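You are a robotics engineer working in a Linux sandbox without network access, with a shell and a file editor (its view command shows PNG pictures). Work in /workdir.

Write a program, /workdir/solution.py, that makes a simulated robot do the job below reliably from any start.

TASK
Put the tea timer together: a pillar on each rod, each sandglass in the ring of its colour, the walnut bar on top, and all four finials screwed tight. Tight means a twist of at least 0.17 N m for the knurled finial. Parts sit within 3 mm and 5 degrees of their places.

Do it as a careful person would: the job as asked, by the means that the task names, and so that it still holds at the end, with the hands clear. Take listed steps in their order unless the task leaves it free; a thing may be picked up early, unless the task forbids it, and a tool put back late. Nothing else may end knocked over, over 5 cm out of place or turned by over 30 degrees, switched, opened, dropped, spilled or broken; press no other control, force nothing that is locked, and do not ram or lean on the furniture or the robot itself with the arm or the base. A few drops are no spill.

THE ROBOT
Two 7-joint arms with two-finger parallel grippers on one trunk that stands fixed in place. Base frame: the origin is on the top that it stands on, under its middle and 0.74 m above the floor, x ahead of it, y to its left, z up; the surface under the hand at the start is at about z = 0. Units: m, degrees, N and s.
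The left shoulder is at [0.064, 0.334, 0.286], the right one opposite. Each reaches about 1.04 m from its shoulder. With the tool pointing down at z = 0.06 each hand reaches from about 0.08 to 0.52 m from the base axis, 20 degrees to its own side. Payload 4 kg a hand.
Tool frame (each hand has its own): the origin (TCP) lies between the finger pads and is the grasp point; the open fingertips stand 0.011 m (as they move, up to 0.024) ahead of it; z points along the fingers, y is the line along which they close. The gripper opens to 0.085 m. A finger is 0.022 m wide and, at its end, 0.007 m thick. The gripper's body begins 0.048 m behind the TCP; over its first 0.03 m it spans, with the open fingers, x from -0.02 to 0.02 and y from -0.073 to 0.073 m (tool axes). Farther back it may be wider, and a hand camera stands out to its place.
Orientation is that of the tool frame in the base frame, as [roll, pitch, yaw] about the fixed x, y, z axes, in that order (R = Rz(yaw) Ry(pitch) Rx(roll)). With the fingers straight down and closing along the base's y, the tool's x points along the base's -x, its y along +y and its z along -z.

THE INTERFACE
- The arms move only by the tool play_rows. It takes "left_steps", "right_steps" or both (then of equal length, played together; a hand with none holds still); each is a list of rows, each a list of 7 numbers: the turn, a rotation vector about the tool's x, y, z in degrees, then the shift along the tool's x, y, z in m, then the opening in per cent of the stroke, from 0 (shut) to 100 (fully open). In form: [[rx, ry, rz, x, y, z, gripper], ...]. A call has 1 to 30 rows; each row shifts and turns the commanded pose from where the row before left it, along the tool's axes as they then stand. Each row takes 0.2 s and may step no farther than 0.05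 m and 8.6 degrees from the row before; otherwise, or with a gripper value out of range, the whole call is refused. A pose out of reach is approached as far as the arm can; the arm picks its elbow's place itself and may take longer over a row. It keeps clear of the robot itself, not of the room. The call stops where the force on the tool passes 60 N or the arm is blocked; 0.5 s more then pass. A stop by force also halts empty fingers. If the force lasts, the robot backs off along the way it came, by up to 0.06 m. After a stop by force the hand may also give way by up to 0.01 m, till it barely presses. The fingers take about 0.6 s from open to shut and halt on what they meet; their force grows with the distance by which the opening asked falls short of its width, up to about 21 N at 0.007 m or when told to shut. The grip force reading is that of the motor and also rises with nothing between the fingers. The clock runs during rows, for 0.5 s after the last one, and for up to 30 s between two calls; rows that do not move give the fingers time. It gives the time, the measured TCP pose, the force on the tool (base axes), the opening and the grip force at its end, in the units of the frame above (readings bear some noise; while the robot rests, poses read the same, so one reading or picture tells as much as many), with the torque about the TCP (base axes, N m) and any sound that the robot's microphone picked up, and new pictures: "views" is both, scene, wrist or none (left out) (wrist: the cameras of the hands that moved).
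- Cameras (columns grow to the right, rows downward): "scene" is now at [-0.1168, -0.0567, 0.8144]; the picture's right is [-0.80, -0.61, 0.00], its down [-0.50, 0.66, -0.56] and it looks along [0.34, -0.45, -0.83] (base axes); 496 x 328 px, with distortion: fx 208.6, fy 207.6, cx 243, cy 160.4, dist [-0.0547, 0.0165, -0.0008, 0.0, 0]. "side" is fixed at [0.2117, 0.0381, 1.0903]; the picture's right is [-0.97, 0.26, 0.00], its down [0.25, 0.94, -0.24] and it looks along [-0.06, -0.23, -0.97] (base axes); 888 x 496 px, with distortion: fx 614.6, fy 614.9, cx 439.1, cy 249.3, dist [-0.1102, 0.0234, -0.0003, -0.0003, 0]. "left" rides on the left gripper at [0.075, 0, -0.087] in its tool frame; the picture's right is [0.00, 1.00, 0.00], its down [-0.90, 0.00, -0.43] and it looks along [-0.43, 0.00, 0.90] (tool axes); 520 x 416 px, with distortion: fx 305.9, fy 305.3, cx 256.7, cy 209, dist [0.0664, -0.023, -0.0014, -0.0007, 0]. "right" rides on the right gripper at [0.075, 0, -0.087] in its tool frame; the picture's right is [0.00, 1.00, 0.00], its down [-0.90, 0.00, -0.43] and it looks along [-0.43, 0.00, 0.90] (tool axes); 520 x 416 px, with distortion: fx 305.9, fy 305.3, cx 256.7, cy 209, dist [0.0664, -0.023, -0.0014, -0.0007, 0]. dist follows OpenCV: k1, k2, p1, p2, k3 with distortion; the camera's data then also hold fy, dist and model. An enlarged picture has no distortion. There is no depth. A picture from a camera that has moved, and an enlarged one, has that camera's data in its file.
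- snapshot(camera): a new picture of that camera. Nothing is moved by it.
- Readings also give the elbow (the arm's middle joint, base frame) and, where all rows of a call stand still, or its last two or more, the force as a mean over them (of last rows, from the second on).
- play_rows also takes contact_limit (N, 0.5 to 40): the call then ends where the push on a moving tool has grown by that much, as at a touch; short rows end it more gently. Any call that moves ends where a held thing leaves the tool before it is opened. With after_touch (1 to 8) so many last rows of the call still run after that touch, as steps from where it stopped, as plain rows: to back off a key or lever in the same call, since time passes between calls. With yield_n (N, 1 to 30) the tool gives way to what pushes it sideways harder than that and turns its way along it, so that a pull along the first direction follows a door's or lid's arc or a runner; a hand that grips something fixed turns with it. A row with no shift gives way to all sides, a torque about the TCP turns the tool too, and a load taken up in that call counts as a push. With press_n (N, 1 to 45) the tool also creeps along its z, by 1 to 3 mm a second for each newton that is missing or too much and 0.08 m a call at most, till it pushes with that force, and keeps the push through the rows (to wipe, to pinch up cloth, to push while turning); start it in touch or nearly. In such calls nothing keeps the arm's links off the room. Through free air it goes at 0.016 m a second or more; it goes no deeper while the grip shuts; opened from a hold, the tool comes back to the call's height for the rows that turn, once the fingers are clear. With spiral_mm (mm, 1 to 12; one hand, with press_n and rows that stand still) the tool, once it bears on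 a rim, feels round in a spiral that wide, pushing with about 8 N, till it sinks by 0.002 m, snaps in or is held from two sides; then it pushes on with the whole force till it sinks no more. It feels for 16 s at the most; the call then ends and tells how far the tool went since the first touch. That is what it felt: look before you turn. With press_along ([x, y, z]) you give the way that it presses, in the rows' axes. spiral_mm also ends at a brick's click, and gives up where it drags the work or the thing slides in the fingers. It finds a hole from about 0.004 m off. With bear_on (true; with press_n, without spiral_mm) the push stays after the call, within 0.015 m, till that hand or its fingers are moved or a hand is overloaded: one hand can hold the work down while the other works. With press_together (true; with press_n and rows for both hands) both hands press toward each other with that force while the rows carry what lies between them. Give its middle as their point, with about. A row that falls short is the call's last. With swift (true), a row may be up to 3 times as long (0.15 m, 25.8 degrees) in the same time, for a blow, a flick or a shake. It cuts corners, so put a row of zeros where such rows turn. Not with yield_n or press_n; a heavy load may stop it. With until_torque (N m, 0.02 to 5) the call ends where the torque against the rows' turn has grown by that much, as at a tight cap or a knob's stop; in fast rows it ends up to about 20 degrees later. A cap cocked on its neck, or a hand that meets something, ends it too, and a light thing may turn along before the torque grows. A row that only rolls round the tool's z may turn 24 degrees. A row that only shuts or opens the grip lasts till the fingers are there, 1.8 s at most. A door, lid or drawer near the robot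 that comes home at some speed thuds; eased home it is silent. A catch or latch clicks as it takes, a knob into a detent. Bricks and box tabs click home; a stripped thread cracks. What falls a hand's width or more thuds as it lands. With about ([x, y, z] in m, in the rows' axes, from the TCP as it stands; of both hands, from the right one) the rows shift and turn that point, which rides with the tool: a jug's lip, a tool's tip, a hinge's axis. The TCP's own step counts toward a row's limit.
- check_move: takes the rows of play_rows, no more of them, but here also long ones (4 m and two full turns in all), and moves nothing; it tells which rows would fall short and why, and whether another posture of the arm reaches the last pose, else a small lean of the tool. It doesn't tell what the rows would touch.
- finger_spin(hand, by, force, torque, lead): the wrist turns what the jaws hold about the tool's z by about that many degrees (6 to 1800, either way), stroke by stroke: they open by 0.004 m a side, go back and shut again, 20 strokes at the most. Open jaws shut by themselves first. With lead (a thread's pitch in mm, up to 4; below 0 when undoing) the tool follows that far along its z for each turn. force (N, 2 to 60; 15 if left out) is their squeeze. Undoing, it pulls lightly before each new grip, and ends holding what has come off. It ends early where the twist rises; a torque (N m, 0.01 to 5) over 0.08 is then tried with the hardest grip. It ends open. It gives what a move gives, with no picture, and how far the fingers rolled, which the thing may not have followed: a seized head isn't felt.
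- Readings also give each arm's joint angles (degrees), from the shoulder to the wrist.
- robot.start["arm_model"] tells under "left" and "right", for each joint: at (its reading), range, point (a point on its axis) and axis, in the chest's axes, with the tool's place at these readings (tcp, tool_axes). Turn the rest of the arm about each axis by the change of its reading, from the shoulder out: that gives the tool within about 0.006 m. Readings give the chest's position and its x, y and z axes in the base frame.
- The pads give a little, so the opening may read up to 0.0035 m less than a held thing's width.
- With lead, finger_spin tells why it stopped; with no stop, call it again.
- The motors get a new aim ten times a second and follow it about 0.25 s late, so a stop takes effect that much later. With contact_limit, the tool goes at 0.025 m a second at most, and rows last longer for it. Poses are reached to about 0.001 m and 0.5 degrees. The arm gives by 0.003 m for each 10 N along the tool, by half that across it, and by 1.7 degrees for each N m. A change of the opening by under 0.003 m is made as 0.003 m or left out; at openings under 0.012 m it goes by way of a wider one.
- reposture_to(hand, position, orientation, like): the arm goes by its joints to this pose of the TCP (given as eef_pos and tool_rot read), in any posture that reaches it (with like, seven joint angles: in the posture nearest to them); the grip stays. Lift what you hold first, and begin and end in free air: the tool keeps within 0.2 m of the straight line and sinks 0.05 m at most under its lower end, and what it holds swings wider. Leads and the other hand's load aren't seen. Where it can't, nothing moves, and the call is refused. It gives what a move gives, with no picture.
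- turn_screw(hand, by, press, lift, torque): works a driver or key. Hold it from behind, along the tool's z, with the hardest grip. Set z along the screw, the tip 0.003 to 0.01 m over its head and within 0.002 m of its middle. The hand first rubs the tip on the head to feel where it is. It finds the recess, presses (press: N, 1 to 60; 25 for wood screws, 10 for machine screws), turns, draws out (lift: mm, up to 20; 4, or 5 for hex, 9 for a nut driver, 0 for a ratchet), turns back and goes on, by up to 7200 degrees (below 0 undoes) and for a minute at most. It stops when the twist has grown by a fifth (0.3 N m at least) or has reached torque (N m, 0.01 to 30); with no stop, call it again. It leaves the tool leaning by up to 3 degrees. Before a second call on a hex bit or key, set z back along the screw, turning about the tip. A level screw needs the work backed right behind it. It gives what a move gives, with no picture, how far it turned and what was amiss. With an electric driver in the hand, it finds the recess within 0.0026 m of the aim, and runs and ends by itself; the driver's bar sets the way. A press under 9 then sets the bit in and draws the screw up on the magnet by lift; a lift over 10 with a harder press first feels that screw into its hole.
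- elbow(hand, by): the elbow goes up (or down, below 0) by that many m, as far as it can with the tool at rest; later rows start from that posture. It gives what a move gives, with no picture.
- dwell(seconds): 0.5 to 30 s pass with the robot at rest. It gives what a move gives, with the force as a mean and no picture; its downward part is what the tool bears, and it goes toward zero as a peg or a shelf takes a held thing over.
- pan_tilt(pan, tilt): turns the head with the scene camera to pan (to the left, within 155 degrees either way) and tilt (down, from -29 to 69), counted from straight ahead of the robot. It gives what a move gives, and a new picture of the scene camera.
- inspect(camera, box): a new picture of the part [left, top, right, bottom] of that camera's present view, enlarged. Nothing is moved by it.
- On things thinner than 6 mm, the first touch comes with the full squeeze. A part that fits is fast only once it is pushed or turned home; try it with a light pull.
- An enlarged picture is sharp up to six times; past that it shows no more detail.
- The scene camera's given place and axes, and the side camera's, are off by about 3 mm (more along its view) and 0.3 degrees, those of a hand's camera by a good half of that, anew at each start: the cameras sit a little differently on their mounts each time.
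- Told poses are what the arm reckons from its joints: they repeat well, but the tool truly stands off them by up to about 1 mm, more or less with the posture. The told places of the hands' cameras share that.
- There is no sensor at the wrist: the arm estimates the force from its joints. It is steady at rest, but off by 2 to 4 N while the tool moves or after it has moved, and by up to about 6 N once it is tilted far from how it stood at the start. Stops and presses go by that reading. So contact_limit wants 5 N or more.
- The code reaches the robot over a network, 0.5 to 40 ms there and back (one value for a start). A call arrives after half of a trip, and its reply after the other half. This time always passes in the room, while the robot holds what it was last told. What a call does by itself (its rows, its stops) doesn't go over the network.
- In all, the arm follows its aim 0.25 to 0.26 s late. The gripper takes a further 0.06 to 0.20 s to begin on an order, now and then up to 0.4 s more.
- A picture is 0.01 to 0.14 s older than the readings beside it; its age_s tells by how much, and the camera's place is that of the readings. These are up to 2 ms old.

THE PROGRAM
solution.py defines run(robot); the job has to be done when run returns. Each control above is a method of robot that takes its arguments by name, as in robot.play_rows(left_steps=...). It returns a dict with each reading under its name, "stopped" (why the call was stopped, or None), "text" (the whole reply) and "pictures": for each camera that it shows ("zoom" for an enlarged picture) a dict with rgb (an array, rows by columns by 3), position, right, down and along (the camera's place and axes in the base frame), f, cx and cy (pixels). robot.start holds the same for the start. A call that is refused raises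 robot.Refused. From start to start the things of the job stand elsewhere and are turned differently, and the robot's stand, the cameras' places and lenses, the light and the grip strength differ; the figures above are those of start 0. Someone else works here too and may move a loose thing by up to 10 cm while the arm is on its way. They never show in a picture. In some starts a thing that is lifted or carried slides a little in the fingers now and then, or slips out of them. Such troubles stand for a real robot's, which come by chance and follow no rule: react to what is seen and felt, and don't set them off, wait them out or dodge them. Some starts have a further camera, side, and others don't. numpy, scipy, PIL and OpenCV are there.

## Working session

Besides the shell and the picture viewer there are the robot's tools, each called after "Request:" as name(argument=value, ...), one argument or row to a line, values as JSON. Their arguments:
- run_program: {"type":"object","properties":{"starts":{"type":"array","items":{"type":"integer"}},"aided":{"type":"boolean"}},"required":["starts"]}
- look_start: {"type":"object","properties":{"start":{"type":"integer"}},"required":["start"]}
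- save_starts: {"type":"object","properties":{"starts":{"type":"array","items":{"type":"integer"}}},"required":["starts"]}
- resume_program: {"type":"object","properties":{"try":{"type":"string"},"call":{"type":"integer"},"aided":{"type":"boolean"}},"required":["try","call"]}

Start 0 reads:
time_s: 0.0
left_eef_pos: [0.5353, -0.0897, 0.2592]
left_tool_rot: [180.0, 0.0, 179.9]
left_ft_force: [0.0, 0.0, 0.0]
left_torque: [0.0, 0.0, 0.0]
left_finger_gap: 0.0853
left_gripper_force: 0.0
left_joint angles: [42.2, 49.4, 2.8, 38.9, -2.1, 91.8, 139.7]
left_elbow: [0.3012, 0.1189, 0.5588]
right_eef_pos: [0.401, -0.4824, 0.2982]
right_tool_rot: [-179.9, 0.1, -179.9]
right_ft_force: [0.0, 0.0, 0.0]
right_torque: [0.0, 0.0, 0.0]
right_finger_gap: 0.0853
right_gripper_force: 0.0
right_joint angles: [12.3, 11.5, 44.6, 98.3, -8.4, 73.5, -145.8]
right_elbow: [0.1481, -0.318, 0.6971]
chest position: [-0.0, 0.0, 0.2859]
chest axes: [[1.0, -0.0002, 0.0], [0.0002, 1.0, 0.0], [0.0, 0.0, 1.0]]
head pan, tilt: [-52.7, 55.8]
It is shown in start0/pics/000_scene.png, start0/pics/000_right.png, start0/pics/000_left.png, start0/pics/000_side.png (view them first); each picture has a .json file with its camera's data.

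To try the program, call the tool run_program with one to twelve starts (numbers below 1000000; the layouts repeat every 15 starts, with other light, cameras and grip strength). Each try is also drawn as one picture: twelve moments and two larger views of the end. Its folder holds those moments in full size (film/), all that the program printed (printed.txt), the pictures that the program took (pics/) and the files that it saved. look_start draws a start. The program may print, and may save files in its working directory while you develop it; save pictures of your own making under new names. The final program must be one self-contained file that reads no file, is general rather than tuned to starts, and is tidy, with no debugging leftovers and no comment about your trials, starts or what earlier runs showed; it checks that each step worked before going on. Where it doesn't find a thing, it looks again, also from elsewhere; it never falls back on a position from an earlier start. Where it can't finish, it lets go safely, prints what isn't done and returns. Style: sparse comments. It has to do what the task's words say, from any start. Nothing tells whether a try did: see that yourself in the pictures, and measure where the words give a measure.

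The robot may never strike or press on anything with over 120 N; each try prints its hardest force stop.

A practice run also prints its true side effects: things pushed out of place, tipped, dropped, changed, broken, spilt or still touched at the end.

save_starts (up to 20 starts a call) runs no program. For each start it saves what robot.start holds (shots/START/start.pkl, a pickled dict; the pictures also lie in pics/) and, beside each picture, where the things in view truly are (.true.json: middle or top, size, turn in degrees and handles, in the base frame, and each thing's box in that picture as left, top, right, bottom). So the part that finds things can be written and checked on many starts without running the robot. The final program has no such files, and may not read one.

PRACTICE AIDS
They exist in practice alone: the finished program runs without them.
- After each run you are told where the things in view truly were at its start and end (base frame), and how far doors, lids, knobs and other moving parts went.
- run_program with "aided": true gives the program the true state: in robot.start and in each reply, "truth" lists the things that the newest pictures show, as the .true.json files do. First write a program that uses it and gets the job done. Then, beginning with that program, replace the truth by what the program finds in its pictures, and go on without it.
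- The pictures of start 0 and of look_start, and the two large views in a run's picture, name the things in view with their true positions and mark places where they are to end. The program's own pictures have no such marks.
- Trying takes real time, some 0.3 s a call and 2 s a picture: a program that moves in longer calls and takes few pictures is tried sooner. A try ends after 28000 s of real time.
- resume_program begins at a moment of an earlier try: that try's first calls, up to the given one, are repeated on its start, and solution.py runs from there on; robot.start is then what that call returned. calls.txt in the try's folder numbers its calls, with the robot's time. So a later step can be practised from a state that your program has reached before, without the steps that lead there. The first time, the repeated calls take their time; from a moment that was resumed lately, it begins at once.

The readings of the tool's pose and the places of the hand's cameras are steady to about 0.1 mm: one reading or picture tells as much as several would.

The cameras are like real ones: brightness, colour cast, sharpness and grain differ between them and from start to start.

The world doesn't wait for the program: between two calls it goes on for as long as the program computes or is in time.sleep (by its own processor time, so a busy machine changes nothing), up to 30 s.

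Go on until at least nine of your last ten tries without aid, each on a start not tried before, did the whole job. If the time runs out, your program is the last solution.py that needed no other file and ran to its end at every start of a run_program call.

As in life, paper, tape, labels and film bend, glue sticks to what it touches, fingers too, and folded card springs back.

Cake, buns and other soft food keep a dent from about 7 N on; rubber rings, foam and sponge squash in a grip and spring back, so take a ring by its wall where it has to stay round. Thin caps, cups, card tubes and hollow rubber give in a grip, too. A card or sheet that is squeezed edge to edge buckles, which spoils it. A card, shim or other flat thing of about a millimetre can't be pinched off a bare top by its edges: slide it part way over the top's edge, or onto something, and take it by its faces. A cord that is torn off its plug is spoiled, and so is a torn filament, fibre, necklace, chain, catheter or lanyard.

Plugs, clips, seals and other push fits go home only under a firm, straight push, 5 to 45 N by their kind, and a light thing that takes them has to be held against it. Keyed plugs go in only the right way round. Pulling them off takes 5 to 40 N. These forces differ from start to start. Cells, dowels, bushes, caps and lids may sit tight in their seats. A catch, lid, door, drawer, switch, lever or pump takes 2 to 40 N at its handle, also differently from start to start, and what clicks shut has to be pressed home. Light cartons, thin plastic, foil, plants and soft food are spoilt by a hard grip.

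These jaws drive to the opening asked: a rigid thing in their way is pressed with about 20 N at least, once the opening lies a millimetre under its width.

```bash
cd /workdir; ls -laR . | head -50; for f in start0/pics/*.json; do echo $f; cat $f; echo; done; nproc; free -g; python3 -V
```

```text
.:
total 16
drwxr-xr-x  4 agent agent 4096 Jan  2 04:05 .
drwxr-xr-x 22 root  root  4096 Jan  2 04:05 ..
drwxr-xr-x  2 agent agent 4096 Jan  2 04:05 pics
drwxr-xr-x  3 agent agent 4096 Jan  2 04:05 start0

./pics:
total 8
drwxr-xr-x 2 agent agent 4096 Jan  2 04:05 .
drwxr-xr-x 4 agent agent 4096 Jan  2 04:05 ..

./start0:
total 12
drwxr-xr-x 3 agent agent 4096 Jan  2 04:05 .
drwxr-xr-x 4 agent agent 4096 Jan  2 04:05 ..
drwxr-xr-x 2 agent agent 4096 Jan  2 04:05 pics

./start0/pics:
total 1468
drwxr-xr-x 2 agent agent   4096 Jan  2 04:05 .
drwxr-xr-x 3 agent agent   4096 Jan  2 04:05 ..
-rw-r--r-- 1 agent agent    276 Jan  1  1970 000_left.json
-rw-r--r-- 1 agent agent 275221 Jan  1  1970 000_left.png
-rw-r--r-- 1 agent agent    276 Jan  1  1970 000_right.json
-rw-r--r-- 1 agent agent 288380 Jan  1  1970 000_right.png
-rw-r--r-- 1 agent agent    276 Jan  1  1970 000_scene.json
-rw-r--r-- 1 agent agent 231062 Jan  1  1970 000_scene.png
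-rw-r--r-- 1 agent agent    278 Jan  1  1970 000_side.json
-rw-r--r-- 1 agent agent 672469 Jan  1  1970 000_side.png
start0/pics/000_left.json
{"position": [0.4606, -0.0897, 0.3472], "right": [0.0015, 1.0, -0.0009], "down": [0.9021, -0.001, 0.4316], "along": [0.4316, -0.0015, -0.9021], "f": 305.9, "cx": 256.7, "cy": 209.0, "fy": 305.3, "dist": [0.0664, -0.023, -0.0014, -0.0007, 0], "model": "radial", "age_s": 0.024}
start0/pics/000_right.json
{"position": [0.3255, -0.4826, 0.3867], "right": [-0.0012, 1.0, -0.0021], "down": [0.9015, 0.0021, 0.4327], "along": [0.4327, -0.0013, -0.9015], "f": 305.9, "cx": 256.7, "cy": 209.0, "fy": 305.3, "dist": [0.0664, -0.023, -0.0014, -0.0007, 0], "model": "radial", "age_s": 0.03}
start0/pics/000_scene.json
{"position": [-0.1168, -0.0567, 0.8144], "right": [-0.7955, -0.606, 0.0], "down": [-0.5014, 0.6582, -0.5616], "along": [0.3403, -0.4468, -0.8274], "f": 208.6, "cx": 243.0, "cy": 160.4, "fy": 207.6, "dist": [-0.0547, 0.0165, -0.0008, 0.0, 0], "model": "radial", "age_s": 0.044}
start0/pics/000_side.json
{"position": [0.2117, 0.0381, 1.0903], "right": [-0.9658, 0.2591, 0.0], "down": [0.2517, 0.9383, -0.2372], "along": [-0.0615, -0.2291, -0.9715], "f": 614.6, "cx": 439.1, "cy": 249.3, "fy": 614.9, "dist": [-0.1102, 0.0234, -0.0003, -0.0003, 0], "model": "radial", "age_s": 0.067}
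2
               total        used        free      shared  buff/cache   available
Mem:               3           0           3           0           0           3
Swap:              0           0           0
Python 3.13.15
```

View /workdir/start0/pics/000_scene.png

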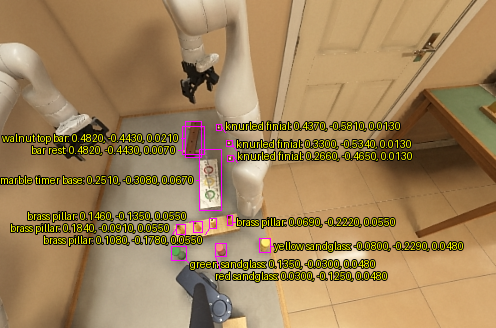

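View /workdir/start0/pics/000_side.png

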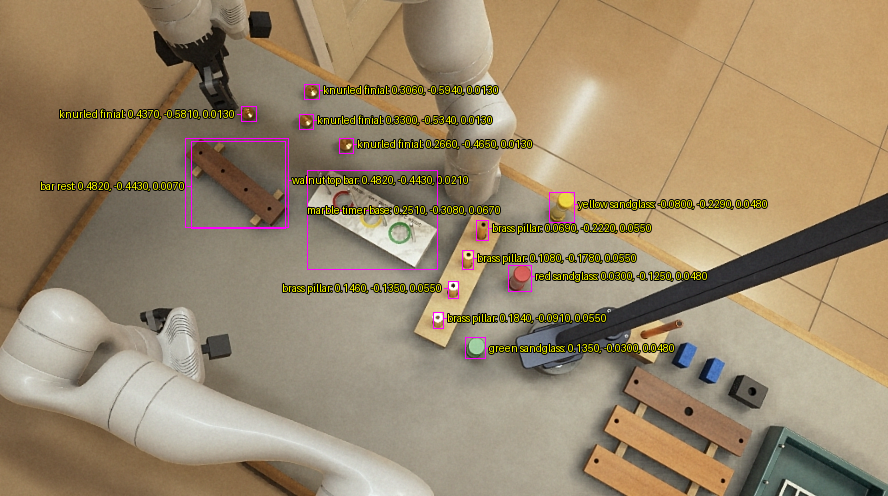

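View /workdir/start0/pics/000_left.png

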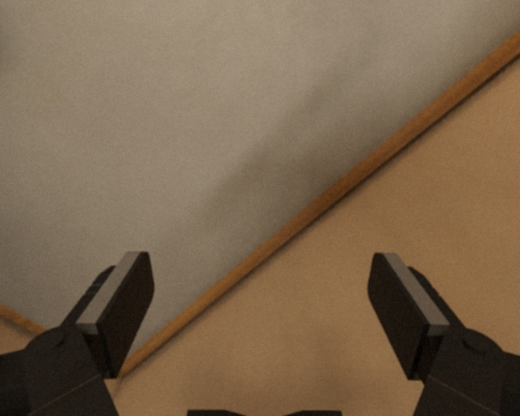

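View /workdir/start0/pics/000_right.png

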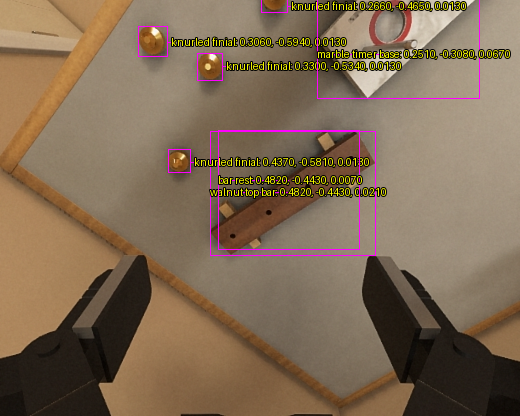

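Request:
save_starts(
  starts=[0,1,2,3,4,5,6,7,8,9,10,11,12,13,14],
)

```text
shots/0: start.pkl, pics/000_scene.true.json, pics/000_right.true.json, pics/000_left.true.json, pics/000_side.true.json
shots/1: start.pkl, pics/000_scene.true.json, pics/000_right.true.json, pics/000_left.true.json, pics/000_side.true.json
shots/2: start.pkl, pics/000_scene.true.json, pics/000_right.true.json, pics/000_left.true.json, pics/000_side.true.json
shots/3: start.pkl, pics/000_scene.true.json, pics/000_right.true.json, pics/000_left.true.json, pics/000_side.true.json
shots/4: start.pkl, pics/000_scene.true.json, pics/000_right.true.json, pics/000_left.true.json, pics/000_side.true.json
shots/5: start.pkl, pics/000_scene.true.json, pics/000_right.true.json, pics/000_left.true.json, pics/000_side.true.json
shots/6: start.pkl, pics/000_scene.true.json, pics/000_right.true.json, pics/000_left.true.json, pics/000_side.true.json
shots/7: start.pkl, pics/000_scene.true.json, pics/000_right.true.json, pics/000_left.true.json, pics/000_side.true.json
shots/8: start.pkl, pics/000_scene.true.json, pics/000_right.true.json, pics/000_left.true.json, pics/000_side.true.json
shots/9: start.pkl, pics/000_scene.true.json, pics/000_right.true.json, pics/000_left.true.json, pics/000_side.true.json
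shots/10: start.pkl, pics/000_scene.true.json, pics/000_right.true.json, pics/000_left.true.json, pics/000_side.true.json
shots/11: start.pkl, pics/000_scene.true.json, pics/000_right.true.json, pics/000_left.true.json, pics/000_side.true.json
shots/12: start.pkl, pics/000_scene.true.json, pics/000_right.true.json, pics/000_left.true.json, pics/000_side.true.json
shots/13: start.pkl, pics/000_scene.true.json, pics/000_right.true.json, pics/000_left.true.json, pics/000_side.true.json
shots/14: start.pkl, pics/000_scene.true.json, pics/000_right.true.json, pics/000_left.true.json, pics/000_side.true.json
```

```bash
cd /workdir; ls shots/0 shots/0/pics; cat shots/0/pics/000_side.true.json; echo; python3 -c "
import pickle
d=pickle.load(open('shots/0/start.pkl','rb'))
for k,v in d.items():
    if k=='pictures':
        for c,p in v.items(): print(c,{a:(b if a!='rgb' else b.shape) for a,b in p.items()})
    else: print(k,':',v)
"
```

```text
shots/0:
pics
start.pkl

shots/0/pics:
000_left.json
000_left.png
000_left.true.json
000_right.json
000_right.png
000_right.true.json
000_scene.json
000_scene.png
000_scene.true.json
000_side.json
000_side.png
000_side.true.json
{"time_s": 0.0, "things": [{"name": "brass pillar", "centre": [0.069, -0.222, 0.055], "size": [0.016, 0.016, 0.086], "yaw": -41.0, "tilt": 0, "foot_top_z": [0.012, 0.098], "box": [476, 220, 488, 240]}, {"name": "brass pillar", "centre": [0.108, -0.178, 0.055], "size": [0.016, 0.016, 0.086], "yaw": -41.0, "tilt": 0, "foot_top_z": [0.012, 0.098], "box": [462, 250, 473, 269]}, {"name": "brass pillar", "centre": [0.146, -0.135, 0.055], "size": [0.016, 0.016, 0.086], "yaw": -41.0, "tilt": 0, "foot_top_z": [0.012, 0.098], "box": [448, 281, 458, 298]}, {"name": "brass pillar", "centre": [0.184, -0.091, 0.055], "size":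 [0.016, 0.016, 0.086], "yaw": -41.0, "tilt": 0, "foot_top_z": [0.012, 0.098], "box": [433, 312, 443, 328]}, {"name": "green sandglass", "centre": [0.135, -0.03, 0.048], "size": [0.028, 0.028, 0.095], "yaw": -67.0, "tilt": 0, "foot_top_z": [0.0, 0.095], "box": [465, 337, 485, 358]}, {"name": "yellow sandglass", "centre": [-0.08, -0.229, 0.048], "size": [0.028, 0.028, 0.095], "yaw": -60.0, "tilt": 0, "foot_top_z": [0.0, 0.095], "box": [549, 192, 574, 222]}, {"name": "red sandglass", "centre": [0.03, -0.125, 0.048], "size": [0.028, 0.028, 0.095], "yaw": -44.0, "tilt": 0, "foot_top_z": [0.0, 0.095], "box": [508, 265, 531, 291]}, {"name": "walnut top bar", "centre": [0.482, -0.443, 0.021], "size": [0.222, 0.044, 0.013], "yaw": -53.0, "tilt": 0, "foot_top_z": [0.014, 0.027], "box": [185, 138, 288, 227]}, {"name": "knurled finial", "centre": [0.33, -0.534, 0.013], "size": [0.025, 0.025, 0.026], "yaw": -64.0, "tilt": 0, "foot_top_z": [0.0, 0.026], "box": [299, 114, 313, 129]}, {"name": "knurled finial", "centre": [0.437, -0.581, 0.013], "size": [0.025, 0.025, 0.026], "yaw": -29.0, "tilt": 0, "foot_top_z": [0.0, 0.026], "box": [241, 106, 256, 121]}, {"name": "knurled finial", "centre": [0.266, -0.465, 0.013], "size": [0.025, 0.025, 0.026], "yaw": -46.0, "tilt": 0, "foot_top_z": [0.0, 0.026], "box": [339, 138, 353, 153]}, {"name": "knurled finial", "centre": [0.306, -0.594, 0.013], "size": [0.025, 0.025, 0.026], "yaw": -58.0, "tilt": 0, "foot_top_z": [0.0, 0.026], "box": [304, 84, 319, 99]}, {"name": "bar rest", "centre": [0.482, -0.443, 0.007], "size": [0.17, 0.08, 0.014], "yaw": -53.0, "tilt": 0, "foot_top_z": [0.0, 0.014], "box": [191, 141, 285, 228]}, {"name": "marble timer base", "centre": [0.251, -0.308, 0.067], "size": [0.23, 0.08, 0.133], "yaw": -45.0, "tilt": 0, "foot_top_z":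 [0.0, 0.134], "box": [307, 170, 437, 269]}]}
stopped : None
text : time_s: 0.0
left_eef_pos: [0.5353, -0.0897, 0.2592]
left_tool_rot: [180.0, 0.0, 179.9]
left_ft_force: [0.0, 0.0, 0.0]
left_torque: [0.0, 0.0, 0.0]
left_finger_gap: 0.0853
left_gripper_force: 0.0
left_joint angles: [42.2, 49.4, 2.8, 38.9, -2.1, 91.8, 139.7]
left_elbow: [0.3012, 0.1189, 0.5588]
right_eef_pos: [0.401, -0.4824, 0.2982]
right_tool_rot: [-179.9, 0.1, -179.9]
right_ft_force: [0.0, 0.0, 0.0]
right_torque: [0.0, 0.0, 0.0]
right_finger_gap: 0.0853
right_gripper_force: 0.0
right_joint angles: [12.3, 11.5, 44.6, 98.3, -8.4, 73.5, -145.8]
right_elbow: [0.1481, -0.318, 0.6971]
chest position: [-0.0, 0.0, 0.2859]
chest axes: [[1.0, -0.0002, 0.0], [0.0002, 1.0, 0.0], [0.0, 0.0, 1.0]]
head pan, tilt: [-52.7, 55.8]
time_s : 0.0
left_eef_pos : [0.5353, -0.0897, 0.2592]
left_tool_rot : [180.0, 0.0, 179.9]
left_ft_force : [0.0, 0.0, 0.0]
left_torque : [0.0, 0.0, 0.0]
left_finger_gap : 0.0853
left_gripper_force : 0.0
left_joint angles : [42.2, 49.4, 2.8, 38.9, -2.1, 91.8, 139.7]
left_elbow : [0.3012, 0.1189, 0.5588]
right_eef_pos : [0.401, -0.4824, 0.2982]
right_tool_rot : [-179.9, 0.1, -179.9]
right_ft_force : [0.0, 0.0, 0.0]
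right_torque : [0.0, 0.0, 0.0]
right_finger_gap : 0.0853
right_gripper_force : 0.0
right_joint angles : [12.3, 11.5, 44.6, 98.3, -8.4, 73.5, -145.8]
right_elbow : [0.1481, -0.318, 0.6971]
chest position : [-0.0, 0.0, 0.2859]
chest axes : [[1.0, -0.0002, 0.0], [0.0002, 1.0, 0.0], [0.0, 0.0, 1.0]]
head pan, tilt : [-52.7, 55.8]
scene {'position': array([-0.1168, -0.0567,  0.8144]), 'right': array([-0.7955, -0.606 ,  0.    ]), 'down': array([-0.5014,  0.6582, -0.5616]), 'along': array([ 0.3403, -0.4468, -0.8274]), 'f': 208.6, 'cx': 243.0, 'cy': 160.4, 'fy': 207.6, 'dist': array([-0.0547,  0.0165, -0.0008,  0.    ,  0.    ]), 'model': 'radial', 'age_s': 0.044, 'rgb': (328, 496, 3)}
right {'position': array([ 0.3255, -0.4826,  0.3867]), 'right': array([-0.0012,  1.    , -0.0021]), 'down': array([0.9015, 0.0021, 0.4327]), 'along': array([ 0.4327, -0.0013, -0.9015]), 'f': 305.9, 'cx': 256.7, 'cy': 209.0, 'fy': 305.3, 'dist': array([ 0.0664, -0.023 , -0.0014, -0.0007,  0.    ]), 'model': 'radial', 'age_s': 0.03, 'rgb': (416, 520, 3)}
left {'position': array([ 0.4606, -0.0897,  0.3472]), 'right': array([ 1.5e-03,  1.0e+00, -9.0e-04]), 'down': array([ 0.9021, -0.001 ,  0.4316]), 'along': array([ 0.4316, -0.0015, -0.9021]), 'f': 305.9, 'cx': 256.7, 'cy': 209.0, 'fy': 305.3, 'dist': array([ 0.0664, -0.023 , -0.0014, -0.0007,  0.    ]), 'model': 'radial', 'age_s': 0.024, 'rgb': (416, 520, 3)}
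side {'position': array([0.2117, 0.0381, 1.0903]), 'right': array([-0.9658,  0.2591,  0.    ]), 'down': array([ 0.2517,  0.9383, -0.2372]), 'along': array([-0.0615, -0.2291, -0.9715]), 'f': 614.6, 'cx': 439.1, 'cy': 249.3, 'fy': 614.9, 'dist': array([-0.1102,  0.0234, -0.0003, -0.0003,  0.    ]), 'model': 'radial', 'age_s': 0.067, 'rgb': (496, 888, 3)}
arm_model : {'left': {'at': [42.2, 49.42, 2.81, 38.87, -2.13, 91.76, 139.66], 'range': [[-175.0, 175.0], [-126.0, 126.0], [-175.0, 175.0], [2.0, 145.0], [-175.0, 175.0], [-117.0, 117.0], [-175.0, 175.0]], 'point': [[0.06, 0.33, -0.1283], [0.0636, 0.334, 0.0], [0.1863, 0.2314, 0.1369], [0.3005, 0.1192, 0.2735], [0.4549, -0.0208, 0.2797], [0.5354, -0.0896, 0.2829], [0.5353, -0.0897, 0.1154]], 'axis': [[0.0, 0.0, -1.0], [0.6717, 0.7408, 0.0], [0.5626, -0.5101, 0.6506], [0.6472, 0.7614, 0.0373], [0.7608, -0.6482, 0.0306], [0.6485, 0.7612, 0.0001], [0.0, 0.0002, -1.0]], 'slides': [False, False, False, False, False, False, False], 'tcp': [0.5353, -0.0896, -0.0266], 'tool_axes': [[-1.0, 0.0016, 0.0], [0.0016, 1.0, 0.0002], [0.0, 0.0002, -1.0]]}, 'right': {'at': [12.29, 11.47, 44.62, 98.34, -8.38, 73.5, -145.79], 'range': [[-175.0, 175.0], [-126.0, 126.0], [-175.0, 175.0], [2.0, 145.0], [-175.0, 175.0], [-117.0, 117.0], [-175.0, 175.0]], 'point': [[0.06, -0.33, -0.1283], [0.0611, -0.3353, 0.0], [0.1034, -0.3326, 0.2062], [0.1476, -0.3183, 0.4115], [0.3164, -0.4251, 0.3518], [0.4006, -0.482, 0.3219], [0.401, -0.482, 0.1544]], 'axis': [[0.0, 0.0, 1.0], [-0.2128, 0.9771, 0.0], [-0.1943, -0.0423, -0.98], [0.5212, 0.8419, -0.1397], [-0.7941, 0.5384, 0.2822], [0.5612, 0.8277, 0.0001], [-0.0016, 0.001, 1.0]], 'slides': [False, False, False, False, False, False, False], 'tcp': [0.4012, -0.4822, 0.0124], 'tool_axes': [[-1.0, -0.0013, -0.0016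], [-0.0013, 1.0, -0.001], [0.0016, -0.001, -1.0]]}}
```

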